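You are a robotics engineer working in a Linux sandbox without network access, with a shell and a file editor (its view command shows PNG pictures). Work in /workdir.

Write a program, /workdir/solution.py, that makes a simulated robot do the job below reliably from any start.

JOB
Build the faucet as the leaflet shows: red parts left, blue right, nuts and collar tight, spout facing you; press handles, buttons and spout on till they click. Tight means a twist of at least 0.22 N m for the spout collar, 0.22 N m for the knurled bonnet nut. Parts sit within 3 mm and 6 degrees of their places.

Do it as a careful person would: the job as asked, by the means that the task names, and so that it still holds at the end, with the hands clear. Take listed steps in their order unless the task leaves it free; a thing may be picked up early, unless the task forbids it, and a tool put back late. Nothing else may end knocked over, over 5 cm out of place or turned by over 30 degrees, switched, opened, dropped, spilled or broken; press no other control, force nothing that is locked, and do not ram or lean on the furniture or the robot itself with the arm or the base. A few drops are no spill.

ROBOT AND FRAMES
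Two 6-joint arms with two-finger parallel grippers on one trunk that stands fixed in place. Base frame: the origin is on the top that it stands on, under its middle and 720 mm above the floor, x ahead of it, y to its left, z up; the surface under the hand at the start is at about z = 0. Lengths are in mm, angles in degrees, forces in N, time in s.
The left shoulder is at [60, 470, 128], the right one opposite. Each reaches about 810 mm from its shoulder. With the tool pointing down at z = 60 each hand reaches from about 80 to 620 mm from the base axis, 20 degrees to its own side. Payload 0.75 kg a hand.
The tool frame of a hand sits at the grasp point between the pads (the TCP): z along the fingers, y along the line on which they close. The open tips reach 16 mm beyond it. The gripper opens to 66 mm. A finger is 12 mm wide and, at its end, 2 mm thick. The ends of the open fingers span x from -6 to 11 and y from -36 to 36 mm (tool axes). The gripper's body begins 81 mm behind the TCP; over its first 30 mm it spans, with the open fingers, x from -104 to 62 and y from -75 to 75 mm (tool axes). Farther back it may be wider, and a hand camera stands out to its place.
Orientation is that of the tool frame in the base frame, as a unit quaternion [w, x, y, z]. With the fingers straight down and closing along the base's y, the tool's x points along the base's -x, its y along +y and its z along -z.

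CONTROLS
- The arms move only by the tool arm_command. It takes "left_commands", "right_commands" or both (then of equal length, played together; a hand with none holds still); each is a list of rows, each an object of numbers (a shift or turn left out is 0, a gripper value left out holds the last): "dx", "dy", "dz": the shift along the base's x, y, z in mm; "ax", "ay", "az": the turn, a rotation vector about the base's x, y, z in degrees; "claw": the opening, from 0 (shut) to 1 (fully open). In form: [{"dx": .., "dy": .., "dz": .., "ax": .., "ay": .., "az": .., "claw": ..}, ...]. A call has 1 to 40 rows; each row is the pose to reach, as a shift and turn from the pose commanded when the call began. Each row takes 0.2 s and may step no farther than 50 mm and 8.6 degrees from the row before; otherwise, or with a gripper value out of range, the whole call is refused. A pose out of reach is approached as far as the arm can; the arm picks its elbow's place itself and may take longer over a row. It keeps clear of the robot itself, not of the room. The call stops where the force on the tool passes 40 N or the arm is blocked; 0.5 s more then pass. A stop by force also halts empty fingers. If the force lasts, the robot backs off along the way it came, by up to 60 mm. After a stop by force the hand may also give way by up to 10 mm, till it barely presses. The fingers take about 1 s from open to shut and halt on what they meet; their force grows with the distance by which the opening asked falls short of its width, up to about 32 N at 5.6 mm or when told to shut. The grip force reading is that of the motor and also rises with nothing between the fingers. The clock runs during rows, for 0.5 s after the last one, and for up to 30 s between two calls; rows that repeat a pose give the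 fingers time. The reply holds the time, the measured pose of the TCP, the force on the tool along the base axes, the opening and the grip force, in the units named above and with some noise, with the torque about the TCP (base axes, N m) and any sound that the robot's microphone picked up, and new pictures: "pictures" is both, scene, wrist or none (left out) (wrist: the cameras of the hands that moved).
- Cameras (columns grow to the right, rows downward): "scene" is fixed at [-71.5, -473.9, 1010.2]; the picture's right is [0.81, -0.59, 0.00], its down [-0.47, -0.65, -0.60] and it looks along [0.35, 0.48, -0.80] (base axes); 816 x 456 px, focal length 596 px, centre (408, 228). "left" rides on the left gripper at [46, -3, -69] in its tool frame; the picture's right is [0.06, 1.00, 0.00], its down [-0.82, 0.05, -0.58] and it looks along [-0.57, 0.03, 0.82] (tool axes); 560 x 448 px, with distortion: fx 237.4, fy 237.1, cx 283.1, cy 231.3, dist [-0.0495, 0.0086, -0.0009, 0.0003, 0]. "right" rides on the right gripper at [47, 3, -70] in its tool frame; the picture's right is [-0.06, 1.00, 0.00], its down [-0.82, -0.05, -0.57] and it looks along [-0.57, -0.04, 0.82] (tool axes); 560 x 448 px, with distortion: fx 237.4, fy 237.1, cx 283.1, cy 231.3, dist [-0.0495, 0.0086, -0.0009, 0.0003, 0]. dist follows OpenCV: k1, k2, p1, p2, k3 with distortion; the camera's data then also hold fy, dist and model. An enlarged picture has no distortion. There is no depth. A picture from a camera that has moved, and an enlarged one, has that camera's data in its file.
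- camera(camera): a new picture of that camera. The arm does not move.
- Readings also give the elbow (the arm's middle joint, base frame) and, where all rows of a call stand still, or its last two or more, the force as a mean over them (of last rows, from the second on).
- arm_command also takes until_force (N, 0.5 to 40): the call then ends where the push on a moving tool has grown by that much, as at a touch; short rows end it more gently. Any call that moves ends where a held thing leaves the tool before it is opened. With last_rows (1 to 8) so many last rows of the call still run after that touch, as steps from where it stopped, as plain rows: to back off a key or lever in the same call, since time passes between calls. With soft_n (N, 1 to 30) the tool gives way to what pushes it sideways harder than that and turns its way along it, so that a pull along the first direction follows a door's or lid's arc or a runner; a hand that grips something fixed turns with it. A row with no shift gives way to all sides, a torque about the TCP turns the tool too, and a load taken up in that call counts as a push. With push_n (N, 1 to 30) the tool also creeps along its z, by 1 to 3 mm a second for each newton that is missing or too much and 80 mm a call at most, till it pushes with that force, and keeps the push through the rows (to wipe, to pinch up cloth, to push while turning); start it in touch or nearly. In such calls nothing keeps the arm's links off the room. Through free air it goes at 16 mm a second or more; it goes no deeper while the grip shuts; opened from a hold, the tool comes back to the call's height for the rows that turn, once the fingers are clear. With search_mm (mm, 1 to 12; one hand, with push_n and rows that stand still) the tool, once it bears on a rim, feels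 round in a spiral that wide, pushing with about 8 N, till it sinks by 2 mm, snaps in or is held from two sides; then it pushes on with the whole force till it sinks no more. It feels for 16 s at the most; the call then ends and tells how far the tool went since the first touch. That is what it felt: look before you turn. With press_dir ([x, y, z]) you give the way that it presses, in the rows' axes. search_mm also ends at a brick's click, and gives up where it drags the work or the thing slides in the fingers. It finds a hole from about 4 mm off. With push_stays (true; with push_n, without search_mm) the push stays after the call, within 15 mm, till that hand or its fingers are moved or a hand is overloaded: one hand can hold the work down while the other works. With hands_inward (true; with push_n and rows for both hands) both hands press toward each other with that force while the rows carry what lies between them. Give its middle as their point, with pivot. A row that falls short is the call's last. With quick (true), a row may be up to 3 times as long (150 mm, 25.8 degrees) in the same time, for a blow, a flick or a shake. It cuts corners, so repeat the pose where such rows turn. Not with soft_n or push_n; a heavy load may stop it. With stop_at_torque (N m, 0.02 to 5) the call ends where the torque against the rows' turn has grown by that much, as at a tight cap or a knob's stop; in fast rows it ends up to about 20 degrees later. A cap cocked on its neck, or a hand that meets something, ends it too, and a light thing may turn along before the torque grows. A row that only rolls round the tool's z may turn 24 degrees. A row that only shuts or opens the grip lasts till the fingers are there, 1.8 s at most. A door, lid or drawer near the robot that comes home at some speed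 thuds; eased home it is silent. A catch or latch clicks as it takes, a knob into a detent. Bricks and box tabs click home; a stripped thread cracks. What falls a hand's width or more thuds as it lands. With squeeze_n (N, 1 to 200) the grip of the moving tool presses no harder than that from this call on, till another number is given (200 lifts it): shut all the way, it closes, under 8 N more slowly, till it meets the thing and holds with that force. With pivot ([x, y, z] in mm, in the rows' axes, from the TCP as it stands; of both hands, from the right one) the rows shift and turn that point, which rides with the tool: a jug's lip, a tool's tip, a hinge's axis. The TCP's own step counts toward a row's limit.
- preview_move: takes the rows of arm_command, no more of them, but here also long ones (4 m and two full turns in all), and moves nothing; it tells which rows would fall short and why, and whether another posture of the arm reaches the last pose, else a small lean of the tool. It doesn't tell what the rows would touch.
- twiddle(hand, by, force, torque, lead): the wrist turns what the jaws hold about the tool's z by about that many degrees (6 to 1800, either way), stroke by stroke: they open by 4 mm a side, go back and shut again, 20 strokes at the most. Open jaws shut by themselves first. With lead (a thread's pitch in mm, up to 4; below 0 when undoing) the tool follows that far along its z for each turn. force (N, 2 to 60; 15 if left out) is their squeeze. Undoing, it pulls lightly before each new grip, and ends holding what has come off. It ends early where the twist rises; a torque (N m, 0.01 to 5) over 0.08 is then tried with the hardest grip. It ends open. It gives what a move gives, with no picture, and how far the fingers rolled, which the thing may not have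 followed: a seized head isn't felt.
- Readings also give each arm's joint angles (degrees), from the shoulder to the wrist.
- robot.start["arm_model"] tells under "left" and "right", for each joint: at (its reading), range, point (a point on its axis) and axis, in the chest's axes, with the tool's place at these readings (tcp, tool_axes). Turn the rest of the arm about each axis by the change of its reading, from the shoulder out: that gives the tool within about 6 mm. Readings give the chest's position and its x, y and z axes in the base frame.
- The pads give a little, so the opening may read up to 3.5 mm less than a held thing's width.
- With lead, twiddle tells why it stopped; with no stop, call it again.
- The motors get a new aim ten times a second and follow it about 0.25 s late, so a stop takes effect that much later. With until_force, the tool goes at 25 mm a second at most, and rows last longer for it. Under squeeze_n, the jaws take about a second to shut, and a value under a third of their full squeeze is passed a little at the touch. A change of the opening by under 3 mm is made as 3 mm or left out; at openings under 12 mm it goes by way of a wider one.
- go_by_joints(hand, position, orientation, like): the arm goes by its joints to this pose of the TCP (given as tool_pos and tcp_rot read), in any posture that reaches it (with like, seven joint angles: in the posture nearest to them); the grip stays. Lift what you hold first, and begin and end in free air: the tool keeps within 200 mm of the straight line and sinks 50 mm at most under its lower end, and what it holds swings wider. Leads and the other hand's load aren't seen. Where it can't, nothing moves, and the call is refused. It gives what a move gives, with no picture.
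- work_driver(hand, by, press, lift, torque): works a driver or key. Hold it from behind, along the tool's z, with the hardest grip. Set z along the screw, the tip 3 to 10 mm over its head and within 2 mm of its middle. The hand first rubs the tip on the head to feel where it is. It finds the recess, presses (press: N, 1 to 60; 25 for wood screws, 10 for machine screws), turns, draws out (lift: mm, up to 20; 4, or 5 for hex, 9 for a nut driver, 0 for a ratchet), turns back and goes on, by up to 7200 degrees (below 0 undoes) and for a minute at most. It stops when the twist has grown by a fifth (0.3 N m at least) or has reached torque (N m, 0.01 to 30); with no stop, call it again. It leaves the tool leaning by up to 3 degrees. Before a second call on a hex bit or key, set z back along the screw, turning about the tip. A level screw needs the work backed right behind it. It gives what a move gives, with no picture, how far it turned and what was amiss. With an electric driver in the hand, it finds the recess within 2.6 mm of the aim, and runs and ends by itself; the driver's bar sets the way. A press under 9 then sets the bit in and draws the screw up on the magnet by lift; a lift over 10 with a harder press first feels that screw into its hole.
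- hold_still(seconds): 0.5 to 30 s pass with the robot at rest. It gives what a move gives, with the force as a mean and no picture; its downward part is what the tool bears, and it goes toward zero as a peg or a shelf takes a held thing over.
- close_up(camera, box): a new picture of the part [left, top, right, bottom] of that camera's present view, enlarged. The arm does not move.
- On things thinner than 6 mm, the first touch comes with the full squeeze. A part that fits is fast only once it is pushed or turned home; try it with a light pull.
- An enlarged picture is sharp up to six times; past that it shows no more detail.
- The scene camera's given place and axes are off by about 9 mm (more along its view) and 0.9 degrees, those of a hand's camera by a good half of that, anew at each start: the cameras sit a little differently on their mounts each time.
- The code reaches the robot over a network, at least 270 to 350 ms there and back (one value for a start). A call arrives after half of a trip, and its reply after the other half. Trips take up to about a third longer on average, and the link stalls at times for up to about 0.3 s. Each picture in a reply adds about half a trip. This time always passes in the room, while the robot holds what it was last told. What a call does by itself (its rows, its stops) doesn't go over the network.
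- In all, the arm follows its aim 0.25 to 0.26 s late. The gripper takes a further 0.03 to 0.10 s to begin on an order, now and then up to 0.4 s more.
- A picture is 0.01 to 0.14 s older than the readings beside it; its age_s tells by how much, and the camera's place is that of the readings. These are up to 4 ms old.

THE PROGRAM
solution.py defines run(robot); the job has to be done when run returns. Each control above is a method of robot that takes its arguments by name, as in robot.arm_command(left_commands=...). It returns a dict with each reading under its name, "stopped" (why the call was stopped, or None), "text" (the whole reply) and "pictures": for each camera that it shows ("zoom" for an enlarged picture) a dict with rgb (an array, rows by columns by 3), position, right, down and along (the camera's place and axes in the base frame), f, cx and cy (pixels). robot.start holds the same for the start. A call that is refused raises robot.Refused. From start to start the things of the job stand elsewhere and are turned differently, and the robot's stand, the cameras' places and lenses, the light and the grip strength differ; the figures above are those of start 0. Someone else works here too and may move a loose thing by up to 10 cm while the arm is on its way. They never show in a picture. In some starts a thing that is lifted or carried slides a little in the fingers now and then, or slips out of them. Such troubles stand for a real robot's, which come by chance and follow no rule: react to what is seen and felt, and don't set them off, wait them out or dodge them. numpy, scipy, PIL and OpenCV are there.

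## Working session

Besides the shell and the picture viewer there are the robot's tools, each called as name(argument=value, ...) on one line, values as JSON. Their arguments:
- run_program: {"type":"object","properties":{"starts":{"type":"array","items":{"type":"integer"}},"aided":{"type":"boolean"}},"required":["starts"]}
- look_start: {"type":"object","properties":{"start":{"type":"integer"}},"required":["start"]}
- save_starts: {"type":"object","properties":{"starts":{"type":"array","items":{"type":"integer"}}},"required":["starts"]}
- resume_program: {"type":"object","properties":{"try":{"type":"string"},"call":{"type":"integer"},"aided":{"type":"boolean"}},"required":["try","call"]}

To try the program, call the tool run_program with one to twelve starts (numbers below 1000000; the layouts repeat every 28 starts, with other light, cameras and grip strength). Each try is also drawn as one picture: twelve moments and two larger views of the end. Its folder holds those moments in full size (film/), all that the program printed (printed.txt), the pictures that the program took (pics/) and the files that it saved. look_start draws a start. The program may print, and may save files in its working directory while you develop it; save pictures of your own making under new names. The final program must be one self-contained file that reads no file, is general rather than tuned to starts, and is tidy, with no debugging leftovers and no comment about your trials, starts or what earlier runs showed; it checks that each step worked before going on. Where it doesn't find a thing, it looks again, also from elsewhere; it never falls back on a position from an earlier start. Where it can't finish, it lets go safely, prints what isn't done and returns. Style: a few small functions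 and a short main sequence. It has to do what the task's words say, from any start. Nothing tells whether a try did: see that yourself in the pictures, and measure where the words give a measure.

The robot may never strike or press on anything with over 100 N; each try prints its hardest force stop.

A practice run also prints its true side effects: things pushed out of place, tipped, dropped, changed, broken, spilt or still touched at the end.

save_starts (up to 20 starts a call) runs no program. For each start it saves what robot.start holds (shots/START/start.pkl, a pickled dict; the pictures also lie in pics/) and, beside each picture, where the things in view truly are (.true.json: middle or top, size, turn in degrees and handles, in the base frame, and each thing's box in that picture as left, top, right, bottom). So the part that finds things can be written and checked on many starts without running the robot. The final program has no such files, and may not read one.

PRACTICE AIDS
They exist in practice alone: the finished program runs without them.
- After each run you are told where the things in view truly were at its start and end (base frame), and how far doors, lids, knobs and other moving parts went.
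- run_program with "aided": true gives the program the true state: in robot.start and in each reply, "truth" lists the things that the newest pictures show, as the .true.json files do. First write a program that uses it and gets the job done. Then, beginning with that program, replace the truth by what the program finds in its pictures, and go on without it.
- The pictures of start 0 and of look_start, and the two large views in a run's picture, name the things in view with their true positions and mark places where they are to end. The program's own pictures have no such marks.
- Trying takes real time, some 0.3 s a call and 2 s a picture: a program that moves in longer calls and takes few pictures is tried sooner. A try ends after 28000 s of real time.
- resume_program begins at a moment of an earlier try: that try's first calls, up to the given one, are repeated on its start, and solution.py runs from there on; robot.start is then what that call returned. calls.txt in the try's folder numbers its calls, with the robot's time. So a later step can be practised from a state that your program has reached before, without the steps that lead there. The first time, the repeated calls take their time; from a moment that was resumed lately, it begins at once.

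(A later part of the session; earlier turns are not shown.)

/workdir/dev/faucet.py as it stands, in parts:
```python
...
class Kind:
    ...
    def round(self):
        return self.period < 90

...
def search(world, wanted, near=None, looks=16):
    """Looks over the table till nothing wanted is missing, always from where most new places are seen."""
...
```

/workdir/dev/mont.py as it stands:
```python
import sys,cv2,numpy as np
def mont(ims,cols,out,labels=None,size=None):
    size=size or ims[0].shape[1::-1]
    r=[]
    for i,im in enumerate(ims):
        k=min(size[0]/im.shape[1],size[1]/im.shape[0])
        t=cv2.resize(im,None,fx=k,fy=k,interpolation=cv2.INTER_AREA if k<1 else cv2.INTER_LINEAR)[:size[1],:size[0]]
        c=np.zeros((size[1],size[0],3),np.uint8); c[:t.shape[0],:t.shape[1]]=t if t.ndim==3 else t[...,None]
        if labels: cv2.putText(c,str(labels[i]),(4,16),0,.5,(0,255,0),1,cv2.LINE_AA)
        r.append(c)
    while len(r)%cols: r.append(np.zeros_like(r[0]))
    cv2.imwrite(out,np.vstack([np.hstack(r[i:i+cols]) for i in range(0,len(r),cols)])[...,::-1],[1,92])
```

View /workdir/out/s.jpg

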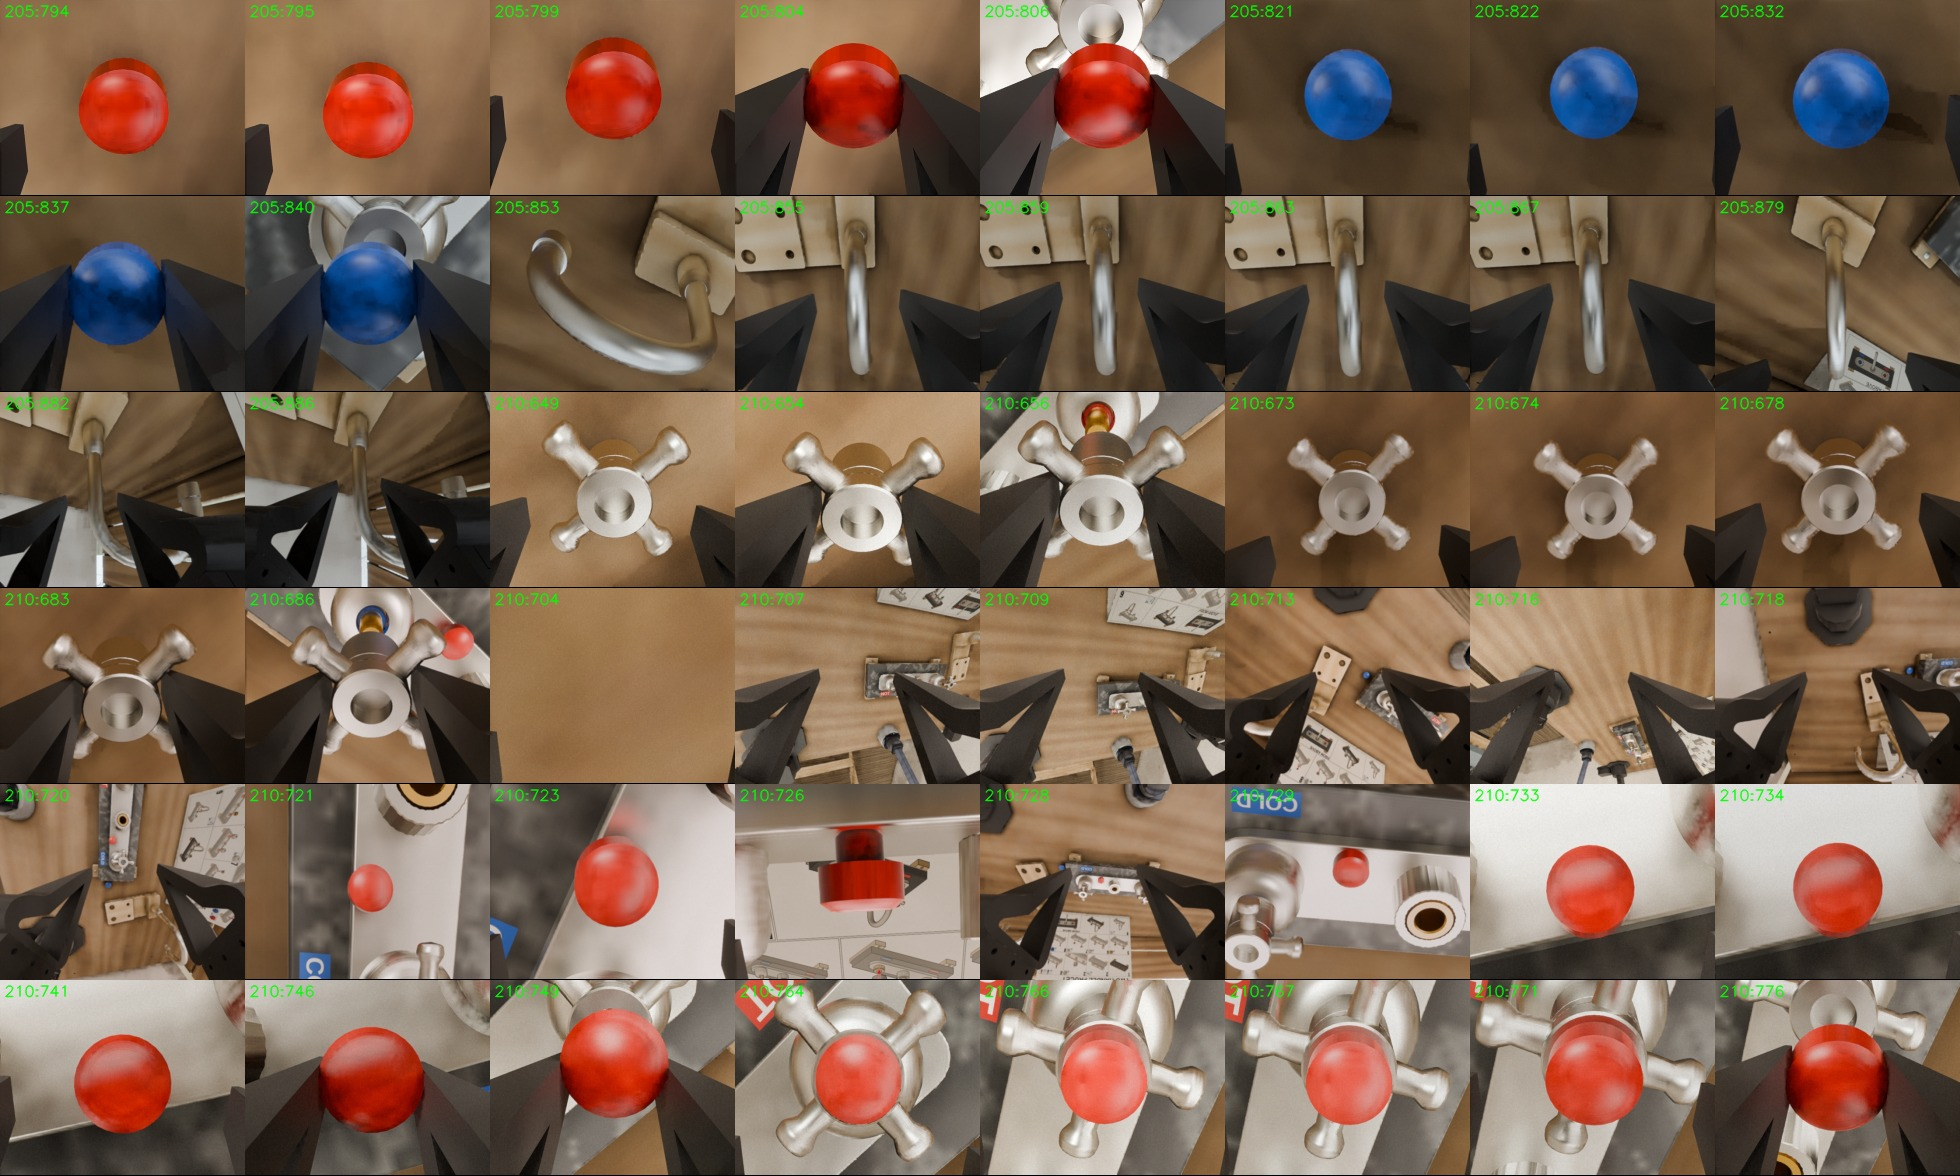

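```bash
cd /workdir; cat dev/run_head.py | head -80; ls runs/054_start176; grep -a -n -i "nip\|roll\|moment" runs/054_start176/dbg.txt | head -40
```

```text
import sys; sys.path.insert(0,'/workdir/dev')
import harness as H, faucet as F, numpy as np, traceback, time, stub
from harness import dbg
from faucet import *
def first(w,kind): return [t for t in w.things if t.kind is kind and not t.fitted][0]
def rel(w,T): return difference(inv(w.slab)@T,pose())
def st(arm): return f"open {arm.opening():.1f} gf {float(arm.reading('grasp_force')):.1f} F {arm.reading('force')} M {arm.reading('moment')}"
def say(r): return r['text'].split('left_tool_pos')[0].replace('\n',' | ')[:400]
def run(robot):
    R=H.attach(F,robot); t0=time.time()
    try: main(R)
    except Exception: dbg(traceback.format_exc())
    dbg('real',time.time()-t0); H.finish()
calls.txt
dbg.txt
film
film.png
log.pkl
pics
printed.txt
solution.py
state_0.pkl
state_1.pkl
state_10.pkl
state_11.pkl
state_12.pkl
state_2.pkl
state_3.pkl
state_4.pkl
state_5.pkl
state_6.pkl
state_7.pkl
state_8.pkl
state_9.pkl
state_surveyed.pkl
v
views.pkl
128:[179 469s]      roll 260 went [ 1.46  2.38 -0.46] z 89.1 tilt 0.8 j6 129 open 40.5 gf 12.5 F [0.8 3.3 0.5] M [-0.15  0.24  0.08] {}
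131:[187 495s]      roll 260 went [ 2.59  0.18 -0.66] z 87.3 tilt 0.6 j6 130 open 40.1 gf 13.5 F [-1.1 -1.5  0.3] M [ 0.1  -0.28  0.05] {}
134:[195 524s]      roll 260 went [ 1.28  0.39 -0.71] z 83.7 tilt 0.7 j6 130 open 41.5 gf 12.5 F [-3.3 -3.8  0.5] M [ 0.39 -0.15 -0.02] {}
137:[206 560s]      roll 260 went [ 5.02 -0.88 -0.73] z 85.1 tilt 0.9 j6 129 open 40.1 gf 12.5 F [3.9 5.4 7. ] M [-0.12 -0.12  0.09] {}
141:[214 584s]      roll 260 went [ 2.14 -1.3  -0.68] z 85.6 tilt 0.3 j6 -20 open 40.1 gf 13.4 F [2.7 4.7 4.4] M [-0.3   0.03 -0.18] {}
142:[216 587s]      roll 5 went [-0.11  0.01 -0.01] z 85.6 tilt 0.1 j6 -18 open 39.8 gf 31.8 F [ 1.3 -0.6  1.6] M [-0.08  0.22  0.3 ] {}
143:[217 589s]      roll 5 went [-0.1  0.2 -0. ] z 85.6 tilt 0.1 j6 -14 open 39.8 gf 32.1 F [ 2.8  2.2 -0.7] M [0.02 0.01 0.35] {}
144:[218 590s]      roll 5 went [ 0.   -0.21 -0.09] z 85.5 tilt 0.2 j6 -9 open 39.8 gf 31.7 F [4.2 5.1 2. ] M [-0.21  0.23  0.49] {}
249:[340 819s]      roll 260 went [-1.31 -1.2  -1.09] z 88.1 tilt 1.2 j6 130 open 37.1 gf 15.6 F [ 2.7 -2.   1.3] M [-0.23  0.02  0.08] {}
252:[348 846s]      roll 260 went [-2.04 -2.   -1.  ] z 86.7 tilt 0.7 j6 130 open 36.0 gf 12.8 F [ 4.2 -7.8  4.7] M [0.09 0.22 0.07] {}
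255:[356 876s]      roll 260 went [-2.46 -3.39 -1.19] z 85.8 tilt 0.9 j6 129 open 37.1 gf 15.0 F [ 4.6 -7.7  4.3] M [-0.02  0.17  0.11] {}
258:[364 905s]      roll 260 went [-0.4  -2.11 -1.26] z 83.6 tilt 1.5 j6 130 open 36.0 gf 13.4 F [ 4.1 -7.9  1.7] M [0.12 0.09 0.06] {}
262:[375 934s]      roll 260 went [-0.21 -0.7  -0.29] z 83.5 tilt 1.5 j6 -61 open 37.1 gf 15.7 F [-1.8  3.1 -1.5] M [-0.08 -0.17 -0.17] {}
263:[377 937s]      roll 5 went [-0.  0.  0.] z 83.5 tilt 1.5 j6 -58 open 36.7 gf 32.2 F [-2.3  4.1 -2.4] M [-0.4   0.03  0.22] {}
264:[378 939s]      roll 5 went [0. 0. 0.] z 83.5 tilt 1.5 j6 -53 open 36.7 gf 32.3 F [-2.2  2.6 -2.2] M [-0.36  0.    0.21] {}
265:[379 940s]      roll 5 went [-0.  0. -0.] z 83.5 tilt 1.4 j6 -49 open 36.7 gf 31.9 F [ 2.5 -5.3  3.3] M [0.14 0.29 0.3 ] {}
266:[380 942s]      roll 5 went [0. 0. 0.] z 83.5 tilt 1.4 j6 -43 open 36.7 gf 31.6 F [-2.2  2.8 -1.6] M [-0.28 -0.02  0.27] {}
267:[381 944s]      roll 5 went [ 0.01 -0.    0.01] z 83.5 tilt 1.6 j6 -39 open 36.7 gf 31.3 F [ 2.1 -6.2  3.4] M [0.16 0.31 0.36] {}
268:[382 946s]      roll 5 went [-0.  -0.1  0. ] z 83.5 tilt 1.6 j6 -34 open 36.7 gf 32.3 F [-2.2  1.5 -2.8] M [-0.29 -0.05  0.3 ] {}
269:[383 947s]      roll 5 went [ 0.1  0.  -0. ] z 83.5 tilt 1.5 j6 -29 open 37.1 gf 32.5 F [-2.   1.9 -1.4] M [-0.29 -0.03  0.28] {}
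270:[384 949s]      roll 5 went [ 0.   -0.1   0.01] z 83.5 tilt 1.6 j6 -24 open 37.1 gf 31.8 F [-1.3  1.9 -2.1] M [-0.27 -0.03  0.24] {}
271:[385 950s]      roll 5 went [ 0.99 -0.5   0.  ] z 83.5 tilt 1.7 j6 -18 open 36.7 gf 31.3 F [ 0.4 -2.1 -1.7] M [-0.21 -0.01  0.2 ] {}
272:[386 952s]      roll 5 went [-0.2  0.1 -0. ] z 83.5 tilt 1.7 j6 -13 open 36.0 gf 29.4 F [ 0.8 -3.1  0.6] M [-0.05  0.03  0.24] {}
273:[387 954s]      roll 5 went [-0.2 -0.   0. ] z 83.5 tilt 1.8 j6 -9 open 35.7 gf 29.3 F [ 2.5 -5.3  0. ] M [0.12 0.19 0.37] {}
274:[388 955s]      roll 5 went [-0.1 -0.   0. ] z 83.5 tilt 1.8 j6 -5 open 36.0 gf 29.3 F [ 1.7 -3.3 -0.5] M [0.   0.24 0.45] {}
342:[462 1096s]      roll 260 went [ 0.95 -0.23 -0.73] z 87.6 tilt 1.0 j6 129 open 36.0 gf 15.4 F [1.5 2.  0.7] M [0.11 0.07 0.04] {}
345:[470 1123s]      roll 260 went [ 0.15  0.18 -1.03] z 86.5 tilt 1.0 j6 130 open 37.1 gf 12.6 F [-4.4 -4.7 -0.8] M [ 0.33 -0.13  0.05] {}
348:[478 1150s]      roll 260 went [ 0.7  -0.22 -1.27] z 88.5 tilt 0.4 j6 129 open 37.4 gf 13.1 F [2.2 3.8 5. ] M [ 0.   -0.17  0.06] {}
351:[486 1179s]      roll 260 went [ 2.36 -1.22 -1.08] z 84.1 tilt 1.0 j6 129 open 36.0 gf 12.5 F [1.5 1.7 1.3] M [ 0.27 -0.02 -0.03] {}
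355:[494 1203s]      roll 260 went [ 0.85 -0.97 -0.71] z 82.4 tilt 1.0 j6 -47 open 36.0 gf 12.8 F [-2.4 -3.4 -1.7] M [ 0.23 -0.2  -0.28] {}
356:[496 1206s]      roll 5 went [-0.11  0.09 -0.02] z 82.4 tilt 1.0 j6 -45 open 35.7 gf 31.5 F [1.6 2.  3.6] M [-0.36  0.28  0.26] {}
357:[497 1208s]      roll 5 went [-0.1  0.   0. ] z 82.4 tilt 1.0 j6 -40 open 35.7 gf 32.2 F [3.1 2.4 6.1] M [-0.37  0.27  0.26] {}
358:[498 1210s]      roll 5 went [-0.01  0.01 -0.01] z 82.4 tilt 0.9 j6 -36 open 35.7 gf 31.7 F [2.6 2.  1.8] M [-0.24  0.2   0.3 ] {}
359:[499 1211s]      roll 5 went [-0.09 -0.01 -0.09] z 82.3 tilt 1.0 j6 -31 open 35.7 gf 31.1 F [2.1 2.3 2.2] M [-0.29  0.29  0.34] {}
360:[500 1213s]      roll 5 went [-0.1  0.1 -0. ] z 82.3 tilt 1.0 j6 -26 open 35.7 gf 32.2 F [-3.5 -6.2 -1.2] M [ 0.22 -0.1   0.34] {}
361:[501 1215s]      roll 5 went [-0.  -0.1  0. ] z 82.3 tilt 1.0 j6 -21 open 36.0 gf 31.7 F [-0.8 -3.   0. ] M [0.07 0.11 0.41] {}
```

```bash
cd /workdir; python3 - <<'E'
import re,glob,numpy as np
free=[];net=[];fin=[]
for f in sorted(glob.glob('runs/05[14]_start*/dbg.txt')):
    cur=[];nips=[]
    rows=[l for l in open(f,errors='ignore') if re.search(r'roll (260|5) went',l)]
    groups=[];g=[]
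    for l in rows:
        kind=re.search(r'roll (\d+)',l).group(1); j6=float(re.search(r'j6 (-?\d+)',l).group(1))
        m=float(re.search(r'M \[(.*?)\]',l).group(1).split()[2])
        if kind=='260':
            if j6>125: cur.append(m)
        elif m>0.4:
            if cur: free+=cur; net.append(m-np.mean(cur)); fin.append(m)
            cur=[]
free,net,fin=map(np.array,(free,net,fin))
print(len(net),'free',free.mean().round(3),free.std().round(3),np.percentile(free,[0,5,95,100]))
print('final',np.percentile(fin,[0,50,100]),'net',np.percentile(net,[0,5,50,100]).round(2))
E
```

```text
72 free 0.058 0.037 [-0.04 -0.01  0.12  0.15]
final [0.41  0.455 0.55 ] net [0.34 0.36 0.39 0.48]
```

run_program(starts=[212,213,214,215,216,217,218,219,220,221,222,223])

```text
start 212: the program ran to its end; ended at 1801 s after 776 calls; force stops 0; side effects: none; picture: runs/057_start212/film.png
truly, at the start (base frame, mm): faucet deck plate middle [147.0, 170.0, 6.0], turned 69.0 degrees; red valve cartridge middle [181.0, -495.0, 33.0], turned 148.0 degrees; handle dome middle [349.0, 130.0, 16.0], turned 68.0 degrees; blue valve cartridge middle [487.0, -223.0, 33.0], turned -80.0 degrees; handle dome middle [149.0, -71.0, 16.0], turned -24.0 degrees; spout collar middle [472.0, 9.0, 14.0], turned 118.0 degrees; knurled bonnet nut middle [247.0, 364.0, 10.0], turned 68.0 degrees; cross handle middle [411.0, -125.0, 17.0], turned 156.0 degrees; red index button middle [170.0, -146.0, 9.0], turned 29.0 degrees; knurled bonnet nut middle [350.0, 203.0, 10.0], turned 163.0 degrees; cross handle middle [263.0, -482.0, 17.0], turned -18.0 degrees; blue index button middle [476.0, -361.0, 9.0], turned -93.0 degrees; gooseneck spout middle [354.0, -418.0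, 120.0], turned 0.0 degrees; faucet parts block middle [269.0, -363.0, 20.0], turned -90.0 degrees; leaflet middle [622.0, -72.0, 133.0], turned -90.0 degrees
truly, at the end (base frame, mm): faucet deck plate middle [286.0, -91.0, 56.0], turned -90.0 degrees; handle dome middle [286.0, 10.0, 78.0], turned 69.0 degrees; blue valve cartridge middle [284.0, -190.0, 85.0], turned -104.0 degrees; handle dome middle [284.0, -190.0, 78.0], turned 20.0 degrees; spout collar middle [285.0, -90.0, 76.0], turned 73.0 degrees; cross handle middle [285.0, 10.0, 113.0], turned -180.0 degrees; red index button middle [285.0, 10.0, 132.0], turned 45.0 degrees; knurled bonnet nut middle [285.0, -190.0, 73.0], turned -171.0 degrees; cross handle middle [285.0, -190.0, 113.0], turned 180.0 degrees; blue index button middle [285.0, -190.0, 132.0], turned -48.0 degrees; gooseneck spout middle [232.0, -91.0, 173.0], turned -89.0 degrees; faucet parts block middle [270.0, -365.0, 20.0], turned -88.0 degrees

start 213: the program ran to its end; ended at 1938 s after 860 calls; force stops 0; side effects: none; picture: runs/057_start213/film.png
truly, at the start (base frame, mm): faucet deck plate middle [347.0, 60.0, 6.0], turned -1.0 degrees; red valve cartridge middle [144.0, -568.0, 33.0], turned -107.0 degrees; handle dome middle [309.0, 227.0, 16.0], turned 102.0 degrees; blue valve cartridge middle [424.0, -239.0, 33.0], turned -163.0 degrees; handle dome middle [406.0, -152.0, 16.0], turned 129.0 degrees; spout collar middle [431.0, 154.0, 14.0], turned -12.0 degrees; knurled bonnet nut middle [183.0, 201.0, 10.0], turned -170.0 degrees; cross handle middle [210.0, -607.0, 17.0], turned 84.0 degrees; red index button middle [379.0, -625.0, 9.0], turned -40.0 degrees; knurled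 bonnet nut middle [521.0, 191.0, 10.0], turned -106.0 degrees; cross handle middle [485.0, -426.0, 17.0], turned -134.0 degrees; blue index button middle [342.0, -583.0, 9.0], turned 74.0 degrees; gooseneck spout middle [404.0, -500.0, 120.0], turned 0.0 degrees; faucet parts block middle [319.0, -445.0, 20.0], turned -90.0 degrees; leaflet middle [611.0, -120.0, 133.0], turned -90.0 degrees
truly, at the end (base frame, mm): faucet deck plate middle [286.0, -191.0, 56.0], turned -90.0 degrees; handle dome middle [285.0, -89.0, 78.0], turned 147.0 degrees; blue valve cartridge middle [285.0, -291.0, 85.0], turned -156.0 degrees; handle dome middle [285.0, -290.0, 78.0], turned -156.0 degrees; spout collar middle [285.0, -190.0, 76.0], turned -58.0 degrees; knurled bonnet nut middle [285.0, -90.0, 73.0], turned 144.0 degrees; cross handle middle [285.0, -290.0, 113.0], turned 179.0 degrees; red index button middle [285.0, -90.0, 132.0], turned 154.0 degrees; knurled bonnet nut middle [285.0, -290.0, 73.0], turned 151.0 degrees; cross handle middle [285.0, -90.0, 113.0], turned 0.0 degrees; blue index button middle [285.0, -290.0, 132.0], turned -137.0 degrees; gooseneck spout middle [232.0, -189.0, 173.0], turned -91.0 degrees; faucet parts block middle [318.0, -444.0, 20.0], turned -89.0 degrees

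start 214: the program ran to its end; ended at 1896 s after 837 calls; force stops 0; side effects: none; picture: runs/057_start214/film.png
truly, at the start (base frame, mm): faucet deck plate middle [278.0, 60.0, 6.0], turned -134.0 degrees; red valve cartridge middle [331.0, -434.0, 33.0], turned -46.0 degrees; handle dome middle [452.0, -96.0, 16.0], turned 48.0 degrees; blue valve cartridge middle [192.0, -379.0, 33.0], turned 49.0 degrees; handle dome middle [463.0, 188.0, 16.0], turned 114.0 degrees; spout collar middle [473.0, 79.0, 14.0], turned -36.0 degrees; knurled bonnet nut middle [217.0, 275.0, 10.0], turned -168.0 degrees; cross handle middle [172.0, -729.0, 17.0], turned -145.0 degrees; red index button middle [387.0, -304.0, 9.0], turned -35.0 degrees; knurled bonnet nut middle [292.0, 224.0, 10.0], turned 170.0 degrees; cross handle middle [453.0, -393.0, 17.0], turned -118.0 degrees; blue index button middle [147.0, -568.0, 9.0], turned -152.0 degrees; gooseneck spout middle [368.0, -622.0, 120.0], turned -16.0 degrees; faucet parts block middle [302.0, -544.0, 20.0], turned -106.0 degrees; leaflet middle [613.0, -249.0, 133.0], turned -88.0 degrees
truly, at the end (base frame, mm): faucet deck plate middle [285.0, -239.0, 56.0], turned -90.0 degrees; handle dome middle [284.0, -340.0, 78.0], turned 78.0 degrees; handle dome middle [285.0, -140.0, 78.0], turned -116.0 degrees; spout collar middle [285.0, -240.0, 76.0], turned -62.0 degrees; knurled bonnet nut middle [285.0, -340.0, 73.0], turned 109.0 degrees; cross handle middle [285.0, -340.0, 113.0], turned 0.0 degrees; red index button middle [285.0, -140.0, 132.0], turned 10.0 degrees; knurled bonnet nut middle [285.0, -140.0, 73.0], turned 126.0 degrees; cross handle middle [285.0, -140.0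, 113.0], turned -90.0 degrees; blue index button middle [285.0, -340.0, 132.0], turned -59.0 degrees; gooseneck spout middle [232.0, -240.0, 173.0], turned -89.0 degrees; faucet parts block middle [301.0, -544.0, 20.0], turned -106.0 degrees; leaflet middle [613.0, -249.0, 133.0], turned -88.0 degrees
Trying again: the nut is not between the fingers.
Trying again: the dome is not between the fingers.

start 215: the program ran to its end; ended at 1983 s after 848 calls; force stops 0; side effects: none; picture: runs/057_start215/film.png
truly, at the start (base frame, mm): faucet deck plate middle [415.0, 82.0, 6.0], turned 95.0 degrees; red valve cartridge middle [257.0, -504.0, 33.0], turned 8.0 degrees; handle dome middle [506.0, 318.0, 16.0], turned 155.0 degrees; blue valve cartridge middle [446.0, -238.0, 33.0], turned -106.0 degrees; handle dome middle [101.0, 150.0, 16.0], turned -180.0 degrees; spout collar middle [385.0, 280.0, 14.0], turned -18.0 degrees; knurled bonnet nut middle [312.0, 324.0, 10.0], turned -164.0 degrees; cross handle middle [94.0, -119.0, 17.0], turned -88.0 degrees; red index button middle [145.0, -306.0, 9.0], turned -70.0 degrees; knurled bonnet nut middle [244.0, 442.0, 10.0], turned -96.0 degrees; cross handle middle [537.0, -296.0, 17.0], turned -123.0 degrees; blue index button middle [459.0, -411.0, 9.0], turned -163.0 degrees; gooseneck spout middle [390.0, -385.0, 120.0], turned -2.0 degrees; leaflet middle [600.0, 5.0, 133.0], turned -96.0 degrees; faucet parts block middle [306.0, -327.0, 20.0], turned -91.0 degrees
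truly, at the end (base frame, mm): faucet deck plate middle [286.0, -39.0, 56.0], turned -90.0 degrees; handle dome middle [285.0, 61.0, 78.0], turned 50.0 degrees; blue valve cartridge middle [285.0, -141.0, 85.0], turned -117.0 degrees; handle dome middle [285.0, -140.0, 78.0], turned -44.0 degrees; spout collar middle [285.0, -40.0, 76.0], turned -100.0 degrees; knurled bonnet nut middle [285.0, -140.0, 73.0], turned -153.0 degrees; cross handle middle [285.0, 60.0, 113.0], turned -90.0 degrees; red index button middle [285.0, 60.0, 132.0], turned -70.0 degrees; cross handle middle [285.0, -140.0, 113.0], turned -1.0 degrees; blue index button middle [285.0, -140.0, 132.0], turned -28.0 degrees; gooseneck spout middle [232.0, -41.0, 173.0], turned -89.0 degrees; faucet parts block middle [307.0, -329.0, 20.0], turned -91.0 degrees
Trying again: the dome is not where it was seen.
Trying again: the dome is not where it was seen.
Trying again: the dome is not where it was seen.

start 216: the program ran to its end; ended at 2223 s after 934 calls; force stops 0; side effects: none; picture: runs/057_start216/film.png
truly, at the start (base frame, mm): faucet deck plate middle [235.0, 317.0, 6.0], turned -4.0 degrees; red valve cartridge middle [302.0, -231.0, 33.0], turned 16.0 degrees; handle dome middle [373.0, 157.0, 16.0], turned -122.0 degrees; blue valve cartridge middle [456.0, -163.0, 33.0], turned 69.0 degrees; handle dome middle [210.0, 658.0, 16.0], turned -179.0 degrees; spout collar middle [435.0, 435.0, 14.0], turned 123.0 degrees; knurled bonnet nut middle [215.0, 486.0, 10.0], turned 144.0 degrees; cross handle middle [182.0, -280.0, 17.0], turned 140.0 degrees; red index button middle [288.0, -69.0, 10.0], turned 4.0 degrees; knurled bonnet nut middle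 [335.0, 511.0, 10.0], turned -161.0 degrees; cross handle middle [299.0, -400.0, 17.0], turned -33.0 degrees; blue index button middle [159.0, -88.0, 9.0], turned 74.0 degrees; gooseneck spout middle [369.0, -193.0, 120.0], turned 3.0 degrees; leaflet middle [546.0, 141.0, 133.0], turned -95.0 degrees
truly, at the end (base frame, mm): faucet deck plate middle [235.0, 111.0, 56.0], turned -90.0 degrees; red valve cartridge middle [235.0, 210.0, 85.0], turned -147.0 degrees; handle dome middle [235.0, 10.0, 78.0], turned -166.0 degrees; handle dome middle [235.0, 211.0, 78.0], turned 45.0 degrees; spout collar middle [235.0, 110.0, 76.0], turned 19.0 degrees; knurled bonnet nut middle [235.0, 10.0, 73.0], turned 26.0 degrees; cross handle middle [235.0, 210.0, 113.0], turned 1.0 degrees; red index button middle [235.0, 210.0, 132.0], turned 87.0 degrees; knurled bonnet nut middle [235.0, 210.0, 73.0], turned 62.0 degrees; cross handle middle [235.0, 10.0, 113.0], turned -91.0 degrees; blue index button middle [235.0, 10.0, 132.0], turned 13.0 degrees; gooseneck spout middle [182.0, 111.0, 173.0], turned -92.0 degrees
Trying again: the nut is not where it was seen.
Trying again: something is in the way of the right hand.

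start 217: the program ran to its end; ended at 1825 s after 789 calls; force stops 0; side effects: none; picture: runs/057_start217/film.png
truly, at the start (base frame, mm): faucet deck plate middle [368.0, 204.0, 6.0], turned -17.0 degrees; red valve cartridge middle [135.0, 18.0, 33.0], turned -132.0 degrees; handle dome middle [407.0, -43.0, 16.0], turned -105.0 degrees; blue valve cartridge middle [314.0, -406.0, 33.0], turned -110.0 degrees; handle dome middle [64.0, 132.0, 16.0], turned -97.0 degrees; spout collar middle [508.0, 327.0, 14.0], turned 171.0 degrees; knurled bonnet nut middle [116.0, 348.0, 10.0], turned -92.0 degrees; cross handle middle [397.0, -492.0, 17.0], turned 2.0 degrees; red index button middle [468.0, -29.0, 9.0], turned -87.0 degrees; knurled bonnet nut middle [221.0, 410.0, 10.0], turned -161.0 degrees; cross handle middle [238.0, -515.0, 17.0], turned 71.0 degrees; blue index button middle [322.0, -229.0, 9.0], turned 130.0 degrees; gooseneck spout middle [405.0, -366.0, 120.0], turned 0.0 degrees; faucet parts block middle [320.0, -310.0, 20.0], turned -90.0 degrees; leaflet middle [626.0, 6.0, 133.0], turned -91.0 degrees
truly, at the end (base frame, mm): faucet deck plate middle [286.0, -41.0, 56.0], turned -90.0 degrees; handle dome middle [285.0, -140.0, 78.0], turned -15.0 degrees; handle dome middle [285.0, 60.0, 78.0], turned 163.0 degrees; spout collar middle [285.0, -40.0, 76.0], turned 160.0 degrees; cross handle middle [285.0, 60.0, 113.0], turned -88.0 degrees; red index button middle [285.0, 60.0, 132.0], turned -71.0 degrees; knurled bonnet nut middle [285.0, 60.0, 73.0], turned 44.0 degrees; cross handle middle [285.0, -140.0, 113.0], turned 90.0 degrees; blue index button middle [285.0, -140.0, 132.0], turned -95.0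 degrees; gooseneck spout middle [232.0, -41.0, 173.0], turned -89.0 degrees; faucet parts block middle [318.0, -310.0, 20.0], turned -90.0 degrees
Trying again: the left arm was stopped: stopped in row 7 (left hand): the held thing left the tool; the commanded pose is now the measured one.

start 218: the program ran to its end; ended at 1915 s after 825 calls; force stops 0; side effects: none; picture: runs/057_start218/film.png
truly, at the start (base frame, mm): faucet deck plate middle [421.0, -8.0, 6.0], turned -88.0 degrees; red valve cartridge middle [169.0, -549.0, 33.0], turned -89.0 degrees; handle dome middle [309.0, 137.0, 16.0], turned -86.0 degrees; blue valve cartridge middle [221.0, -605.0, 33.0], turned -66.0 degrees; handle dome middle [271.0, 259.0, 16.0], turned 87.0 degrees; spout collar middle [448.0, 206.0, 14.0], turned -32.0 degrees; knurled bonnet nut middle [123.0, 202.0, 10.0], turned -29.0 degrees; cross handle middle [176.0, -150.0, 17.0], turned 73.0 degrees; red index button middle [403.0, -320.0, 9.0], turned -51.0 degrees; knurled bonnet nut middle [245.0, 388.0, 10.0], turned 45.0 degrees; cross handle middle [327.0, -633.0, 17.0], turned 107.0 degrees; gooseneck spout middle [448.0, -462.0, 120.0], turned 8.0 degrees; faucet parts block middle [356.0, -418.0, 20.0], turned -82.0 degrees; leaflet middle [599.0, -97.0, 133.0], turned -97.0 degrees
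truly, at the end (base frame, mm): faucet deck plate middle [285.0, -140.0, 56.0], turned -90.0 degrees; handle dome middle [284.0, -239.0, 78.0], turned -20.0 degrees; handle dome middle [285.0, -40.0, 78.0], turned 43.0 degrees; spout collar middle [285.0, -140.0, 76.0], turned 88.0 degrees; knurled bonnet nut middle [285.0, -240.0, 73.0], turned 23.0 degrees; cross handle middle [285.0, -40.0, 113.0], turned 91.0 degrees; red index button middle [285.0, -40.0, 132.0], turned -81.0 degrees; knurled bonnet nut middle [285.0, -40.0, 73.0], turned 120.0 degrees; cross handle middle [285.0, -240.0, 113.0], turned -180.0 degrees; blue index button middle [285.0, -240.0, 132.0], turned -36.0 degrees; gooseneck spout middle [232.0, -138.0, 173.0], turned -92.0 degrees; faucet parts block middle [356.0, -418.0, 20.0], turned -82.0 degrees
Trying again: the left arm was stopped: stopped in row 7 (left hand): the held thing left the tool; the commanded pose is now the measured one.
Trying again: the collar is not where it was seen.
Trying again: something is in the way of the right hand.

start 219: the program ran to its end; ended at 1895 s after 804 calls; force stops 0; side effects: none; picture: runs/057_start219/film.png
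truly, at the start (base frame, mm): faucet deck plate middle [353.0, 322.0, 6.0], turned 0.0 degrees; red valve cartridge middle [408.0, -31.0, 33.0], turned -175.0 degrees; handle dome middle [362.0, 554.0, 16.0], turned 32.0 degrees; blue valve cartridge middle [409.0, -367.0, 33.0], turned 55.0 degrees; handle dome middle [115.0, 135.0, 16.0], turned -37.0 degrees; spout collar middle [388.0, 432.0, 14.0], turned -174.0 degrees; knurled bonnet nut middle [213.0, 475.0, 10.0], turned -142.0 degrees; cross handle middle [217.0, -317.0, 17.0], turned 80.0 degrees; red index button middle [440.0, 38.0, 9.0], turned -158.0 degrees; knurled bonnet nut middle [298.0, 435.0, 10.0], turned -43.0 degrees; cross handle middle [559.0, -257.0, 17.0], turned 164.0 degrees; blue index button middle [316.0, -342.0, 9.0], turned 82.0 degrees; gooseneck spout middle [359.0, -265.0, 120.0], turned 1.0 degrees; faucet parts block middle [273.0, -211.0, 20.0], turned -89.0 degrees; leaflet middle [595.0, 57.0, 133.0], turned -91.0 degrees
truly, at the end (base frame, mm): faucet deck plate middle [285.0, 61.0, 56.0], turned -90.0 degrees; handle dome middle [286.0, 160.0, 78.0], turned -73.0 degrees; handle dome middle [286.0, -40.0, 78.0], turned -37.0 degrees; spout collar middle [285.0, 60.0, 76.0], turned 95.0 degrees; knurled bonnet nut middle [285.0, 160.0, 73.0], turned 63.0 degrees; cross handle middle [285.0, -40.0, 113.0], turned 89.0 degrees; knurled bonnet nut middle [285.0, -40.0, 73.0], turned -157.0 degrees; cross handle middle [285.0, 160.0, 113.0], turned -91.0 degrees; blue index button middle [285.0, -40.0, 132.0], turned 143.0 degrees; gooseneck spout middle [232.0, 59.0, 173.0], turned -89.0 degrees; faucet parts block middle [273.0, -211.0, 20.0], turned -89.0 degrees
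Trying again: the deck plate is not between the fingers.
Trying again: the handle is not between the fingers.

start 220: the program ran to its end; ended at 1889 s after 823 calls; force stops 0; side effects: none; picture: runs/057_start220/film.png
truly, at the start (base frame, mm): faucet deck plate middle [299.0, 167.0, 6.0], turned 165.0 degrees; red valve cartridge middle [281.0, -551.0, 33.0], turned 64.0 degrees; handle dome middle [114.0, 301.0, 16.0], turned 71.0 degrees; handle dome middle [426.0, -66.0, 16.0], turned 97.0 degrees; spout collar middle [539.0, 279.0, 14.0], turned 2.0 degrees; knurled bonnet nut middle [266.0, 279.0, 10.0], turned 82.0 degrees; cross handle middle [136.0, -133.0, 17.0], turned -133.0 degrees; red index button middle [474.0, -264.0, 9.0], turned 31.0 degrees; knurled bonnet nut middle [377.0, 351.0, 10.0], turned 52.0 degrees; cross handle middle [124.0, -324.0, 17.0], turned 173.0 degrees; blue index button middle [269.0, -441.0, 9.0], turned -87.0 degrees; gooseneck spout middle [432.0, -405.0, 120.0], turned -1.0 degrees; faucet parts block middle [347.0, -348.0, 20.0], turned -91.0 degrees; leaflet middle [603.0, -83.0, 133.0], turned -91.0 degrees
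truly, at the end (base frame, mm): faucet deck plate middle [285.0, -90.0, 56.0], turned -90.0 degrees; red valve cartridge middle [284.0, 10.0, 85.0], turned 143.0 degrees; handle dome middle [284.0, 9.0, 78.0], turned 86.0 degrees; handle dome middle [285.0, -190.0, 78.0], turned 142.0 degrees; spout collar middle [285.0, -90.0, 76.0], turned 32.0 degrees; knurled bonnet nut middle [285.0, -190.0, 73.0], turned 116.0 degrees; cross handle middle [285.0, 10.0, 113.0], turned 180.0 degrees; red index button middle [285.0, 10.0, 132.0], turned 136.0 degrees; knurled bonnet nut middle [285.0, 10.0, 73.0], turned 101.0 degrees; cross handle middle [285.0, -190.0, 113.0], turned 180.0 degrees; blue index button middle [285.0, -190.0, 132.0], turned -86.0 degrees; gooseneck spout middle [232.0, -90.0, 173.0], turned -90.0 degrees; faucet parts block middle [351.0, -355.0, 20.0], turned -87.0 degrees
Trying again: the left arm was stopped: stopped in row 7 (left hand): the held thing left the tool; the commanded pose is now the measured one.

start 221: the program ran to its end; ended at 1888 s after 836 calls; force stops 0; side effects: none; picture: runs/057_start221/film.png
truly, at the start (base frame, mm): faucet deck plate middle [292.0, 36.0, 6.0], turned -12.0 degrees; red valve cartridge middle [188.0, -226.0, 33.0], turned -8.0 degrees; handle dome middle [402.0, -221.0, 16.0], turned 123.0 degrees; blue valve cartridge middle [326.0, -538.0, 33.0], turned 128.0 degrees; handle dome middle [67.0, 130.0, 16.0], turned -121.0 degrees; spout collar middle [499.0, 94.0, 14.0], turned -12.0 degrees; knurled bonnet nut middle [174.0, 152.0, 10.0], turned 77.0 degrees; cross handle middle [355.0, -651.0, 17.0], turned -112.0 degrees; red index button middle [150.0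, -155.0, 9.0], turned -161.0 degrees; knurled bonnet nut middle [216.0, 225.0, 10.0], turned -10.0 degrees; cross handle middle [73.0, -227.0, 17.0], turned 108.0 degrees; blue index button middle [265.0, -641.0, 9.0], turned -60.0 degrees; gooseneck spout middle [429.0, -496.0, 120.0], turned -4.0 degrees; faucet parts block middle [348.0, -434.0, 20.0], turned -94.0 degrees; leaflet middle [619.0, -172.0, 133.0], turned -91.0 degrees
truly, at the end (base frame, mm): faucet deck plate middle [286.0, -191.0, 56.0], turned -90.0 degrees; handle dome middle [285.0, -290.0, 78.0], turned -164.0 degrees; blue valve cartridge middle [285.0, -290.0, 85.0], turned -43.0 degrees; handle dome middle [286.0, -90.0, 78.0], turned -122.0 degrees; spout collar middle [285.0, -190.0, 76.0], turned -59.0 degrees; knurled bonnet nut middle [285.0, -290.0, 73.0], turned 27.0 degrees; cross handle middle [285.0, -290.0, 113.0], turned 0.0 degrees; red index button middle [285.0, -90.0, 132.0], turned 169.0 degrees; knurled bonnet nut middle [285.0, -90.0, 73.0], turned -74.0 degrees; cross handle middle [285.0, -90.0, 113.0], turned 90.0 degrees; blue index button middle [285.0, -290.0, 132.0], turned 13.0 degrees; gooseneck spout middle [232.0, -189.0, 173.0], turned -91.0 degrees; faucet parts block middle [348.0, -433.0, 20.0], turned -94.0 degrees
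Trying again: the blue button is not where it was seen.

start 222: the program ran to its end; ended at 1846 s after 847 calls; force stops 0; side effects: none; picture: runs/057_start222/film.png
truly, at the start (base frame, mm): faucet deck plate middle [427.0, 179.0, 6.0], turned 90.0 degrees; red valve cartridge middle [199.0, -115.0, 33.0], turned 84.0 degrees; handle dome middle [176.0, 216.0, 16.0], turned 120.0 degrees; blue valve cartridge middle [454.0, -236.0, 33.0], turned 128.0 degrees; handle dome middle [268.0, 239.0, 16.0], turned -41.0 degrees; spout collar middle [540.0, 248.0, 14.0], turned 11.0 degrees; knurled bonnet nut middle [337.0, 378.0, 10.0], turned 114.0 degrees; cross handle middle [248.0, -490.0, 17.0], turned 135.0 degrees; red index button middle [349.0, -319.0, 21.0], turned 105.0 degrees; knurled bonnet nut middle [340.0, 471.0, 10.0], turned -28.0 degrees; cross handle middle [78.0, -126.0, 17.0], turned -51.0 degrees; blue index button middle [321.0, -491.0, 9.0], turned -163.0 degrees; gooseneck spout middle [404.0, -414.0, 120.0], turned -4.0 degrees; leaflet middle [613.0, -40.0, 133.0], turned -90.0 degrees; faucet parts block middle [323.0, -353.0, 20.0], turned -94.0 degrees
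truly, at the end (base frame, mm): faucet deck plate middle [285.0, -40.0, 56.0], turned -90.0 degrees; handle dome middle [285.0, -139.0, 78.0], turned -164.0 degrees; handle dome middle [285.0, 60.0, 78.0], turned -85.0 degrees; spout collar middle [285.0, -40.0, 76.0], turned -71.0 degrees; knurled bonnet nut middle [285.0, -140.0, 73.0], turned 113.0 degrees; cross handle middle [285.0, -140.0, 113.0], turned -180.0 degrees; red index button middle [285.0, 60.0, 132.0], turned 153.0 degrees; knurled bonnet nut middle [285.0, 60.0, 73.0], turned -164.0 degrees; cross handle middle [285.0, 60.0, 113.0], turned 0.0 degrees; blue index button middle [285.0, -140.0, 132.0], turned 3.0 degrees; gooseneck spout middle [232.0, -41.0, 173.0], turned -89.0 degrees; faucet parts block middle [326.0, -362.0, 20.0], turned -89.0 degrees

start 223: the program ran to its end; ended at 1851 s after 810 calls; force stops 0; side effects: none; picture: runs/057_start223/film.png
truly, at the start (base frame, mm): faucet deck plate middle [426.0, 225.0, 6.0], turned -91.0 degrees; red valve cartridge middle [361.0, -296.0, 33.0], turned -178.0 degrees; handle dome middle [117.0, -78.0, 16.0], turned 133.0 degrees; blue valve cartridge middle [275.0, -563.0, 33.0], turned 132.0 degrees; handle dome middle [163.0, 11.0, 16.0], turned -97.0 degrees; spout collar middle [444.0, 31.0, 14.0], turned -78.0 degrees; knurled bonnet nut middle [243.0, 248.0, 10.0], turned 47.0 degrees; cross handle middle [129.0, -631.0, 17.0], turned 146.0 degrees; red index button middle [185.0, -479.0, 9.0], turned 62.0 degrees; knurled bonnet nut middle [344.0, 124.0, 10.0], turned -121.0 degrees; cross handle middle [336.0, -754.0, 17.0], turned -163.0 degrees; blue index button middle [504.0, -477.0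, 9.0], turned -38.0 degrees; gooseneck spout middle [408.0, -551.0, 120.0], turned 1.0 degrees; leaflet middle [564.0, -221.0, 133.0], turned -89.0 degrees; faucet parts block middle [323.0, -496.0, 20.0], turned -89.0 degrees
truly, at the end (base frame, mm): faucet deck plate middle [285.0, -239.0, 56.0], turned -90.0 degrees; red valve cartridge middle [286.0, -140.0, 85.0], turned -128.0 degrees; handle dome middle [284.0, -339.0, 78.0], turned -152.0 degrees; blue valve cartridge middle [285.0, -340.0, 85.0], turned -161.0 degrees; handle dome middle [285.0, -140.0, 78.0], turned -81.0 degrees; spout collar middle [285.0, -240.0, 76.0], turned -80.0 degrees; knurled bonnet nut middle [285.0, -140.0, 73.0], turned 1.0 degrees; cross handle middle [285.0, -140.0, 113.0], turned -90.0 degrees; red index button middle [285.0, -140.0, 132.0], turned 105.0 degrees; knurled bonnet nut middle [285.0, -340.0, 73.0], turned -165.0 degrees; cross handle middle [285.0, -340.0, 113.0], turned -90.0 degrees; blue index button middle [285.0, -340.0, 132.0], turned 67.0 degrees; gooseneck spout middle [232.0, -239.0, 173.0], turned -91.0 degrees; faucet parts block middle [323.0, -496.0, 20.0], turned -89.0 degrees; leaflet middle [564.0, -221.0, 133.0], turned -89.0 degrees
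Trying again: the deck plate is not where it was seen.
```

```bash
cd /workdir; md5sum solution.py dev/faucet.py runs/057_start223/solution.py runs/055_start188/solution.py; python3 - <<'E'
import sys,glob,cv2,numpy as np
sys.path.insert(0,'/workdir/dev')
from mont import mont
ims=[];lab=[]
s=219
fs=sorted((int(f.split('/')[-1].split('_')[0]),f) for f in glob.glob(f'runs/057_start{s}/pics/*.png'))
for n,f in fs[-11:]:
    ims.append(cv2.imread(f)[...,::-1]); lab.append(f'{s}:{n}')
im=cv2.imread(sorted(glob.glob(f'runs/057_start{s}/film/*.png'))[-1])[...,::-1]
ims.append(cv2.resize(im[110:270,220:420],(400,320),interpolation=cv2.INTER_CUBIC)); lab.append('end')
mont(ims,4,'/workdir/out/s219.jpg',lab,(440,352))
E
cat runs/05[567]_start*/printed.txt | cut -c1-70 | sort | uniq -c | sort -rn
```

```text
e25f4b17126d13550391fe8cb24487a9  solution.py
e25f4b17126d13550391fe8cb24487a9  dev/faucet.py
e25f4b17126d13550391fe8cb24487a9  runs/057_start223/solution.py
e25f4b17126d13550391fe8cb24487a9  runs/055_start188/solution.py
      6 Trying again: the dome is not where it was seen.
      5 Trying again: the nut is not where it was seen.
      3 Trying again: the right arm was stopped: stopped in row 5 (right hand)
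      3 Trying again: the red button is not what it seemed.
      3 Trying again: the left arm was stopped: stopped in row 7 (left hand): 
      3 Trying again: the handle is not between the fingers.
      3 Trying again: something is in the way of the right hand.
      2 Trying again: the spout binds in its hole.
      2 Trying again: the handle is not what it seemed.
      2 Trying again: the deck plate is not where it was seen.
      2 Trying again: the deck plate is not between the fingers.
      2 Trying again: the collar is not where it was seen.
      2 Trying again: the blue button is not where it was seen.
      1 Trying again: the right arm was stopped: stopped in row 1 (right hand)
      1 Trying again: the red button is not where it was seen.
      1 Trying again: the red button did not click.
      1 Trying again: the nut is not between the fingers.
      1 Trying again: the dome is not between the fingers.
      1 Trying again: the blue button is not what it seemed.
      1 Trying again: something is in the way of the left hand.
```

View /workdir/out/s219.jpg

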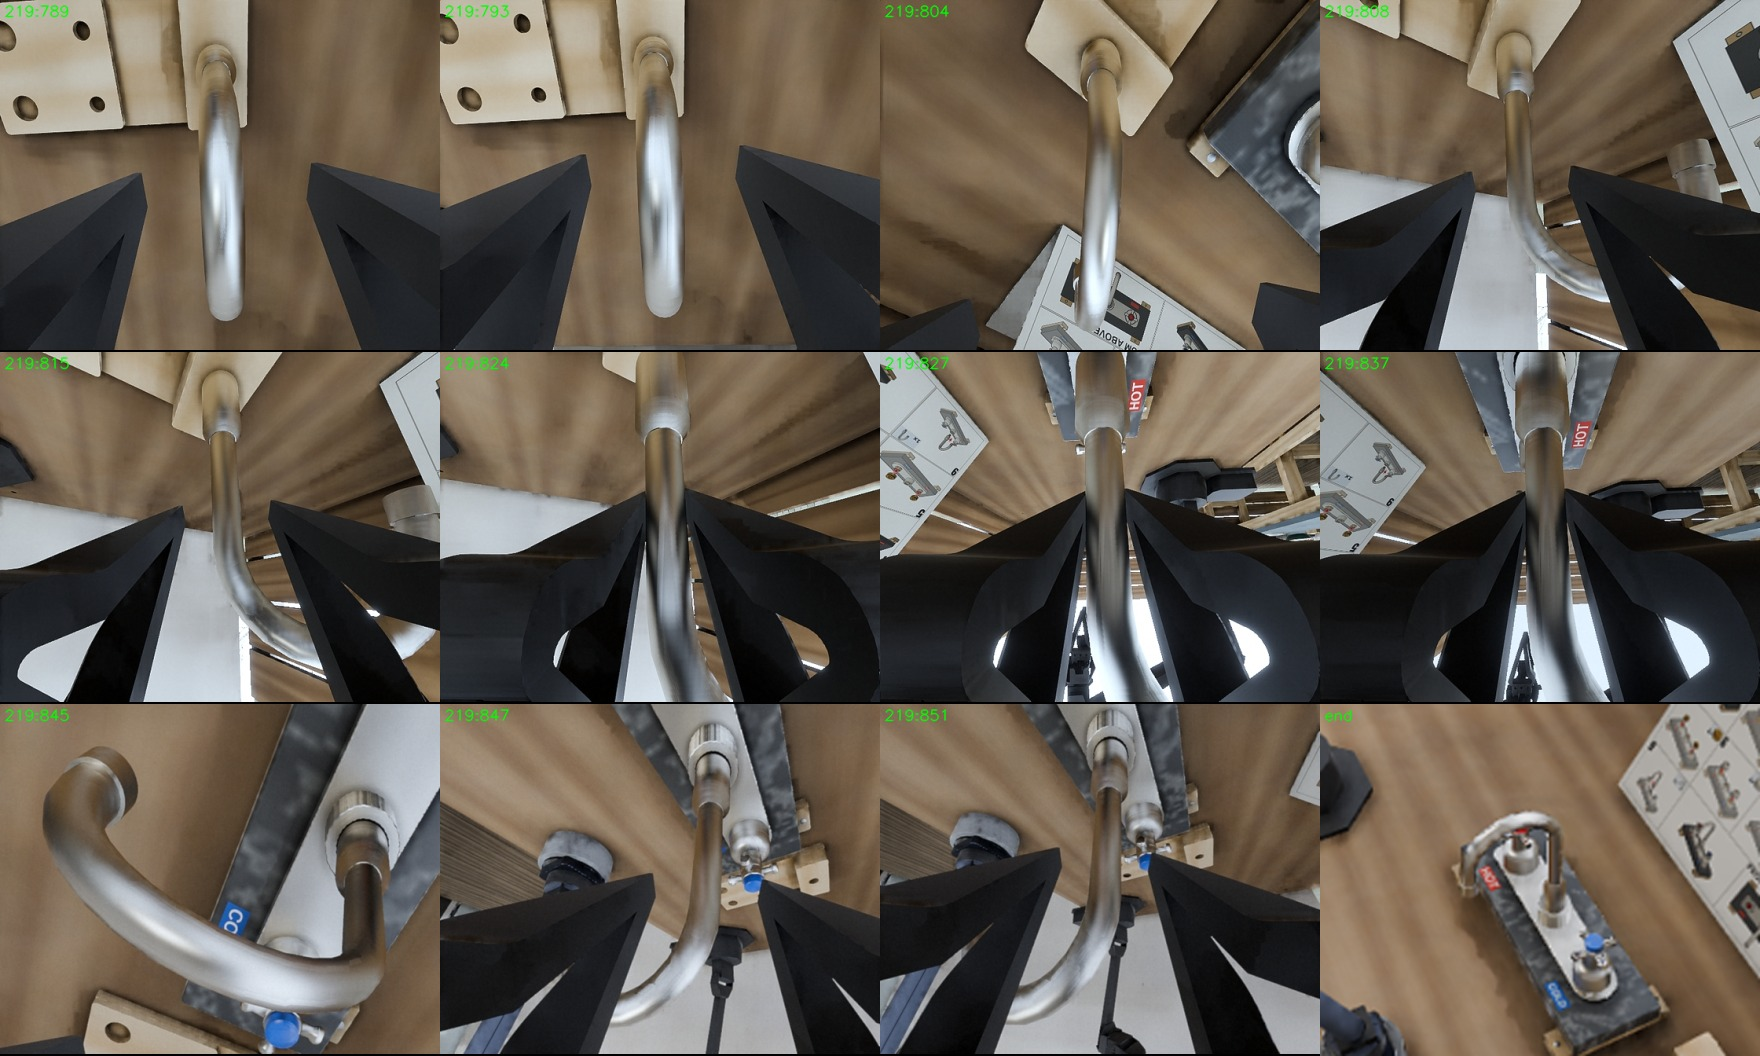

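```bash
cd /workdir; cp solution.py dev/final_e25f.py; tail -1 runs/056_start205/calls.txt; cat > solution.py <<'E'
def run(robot):
    r = robot.arm_command(left_commands=[{'dy': -40.0 * i} for i in range(1, 5)], pictures='wrist')
    print([t for t in r.get('truth', []) if 'button' in str(t.get('name', ''))] or r.get('truth'))
E
```

```text
879 1966.8 s arm_command
```

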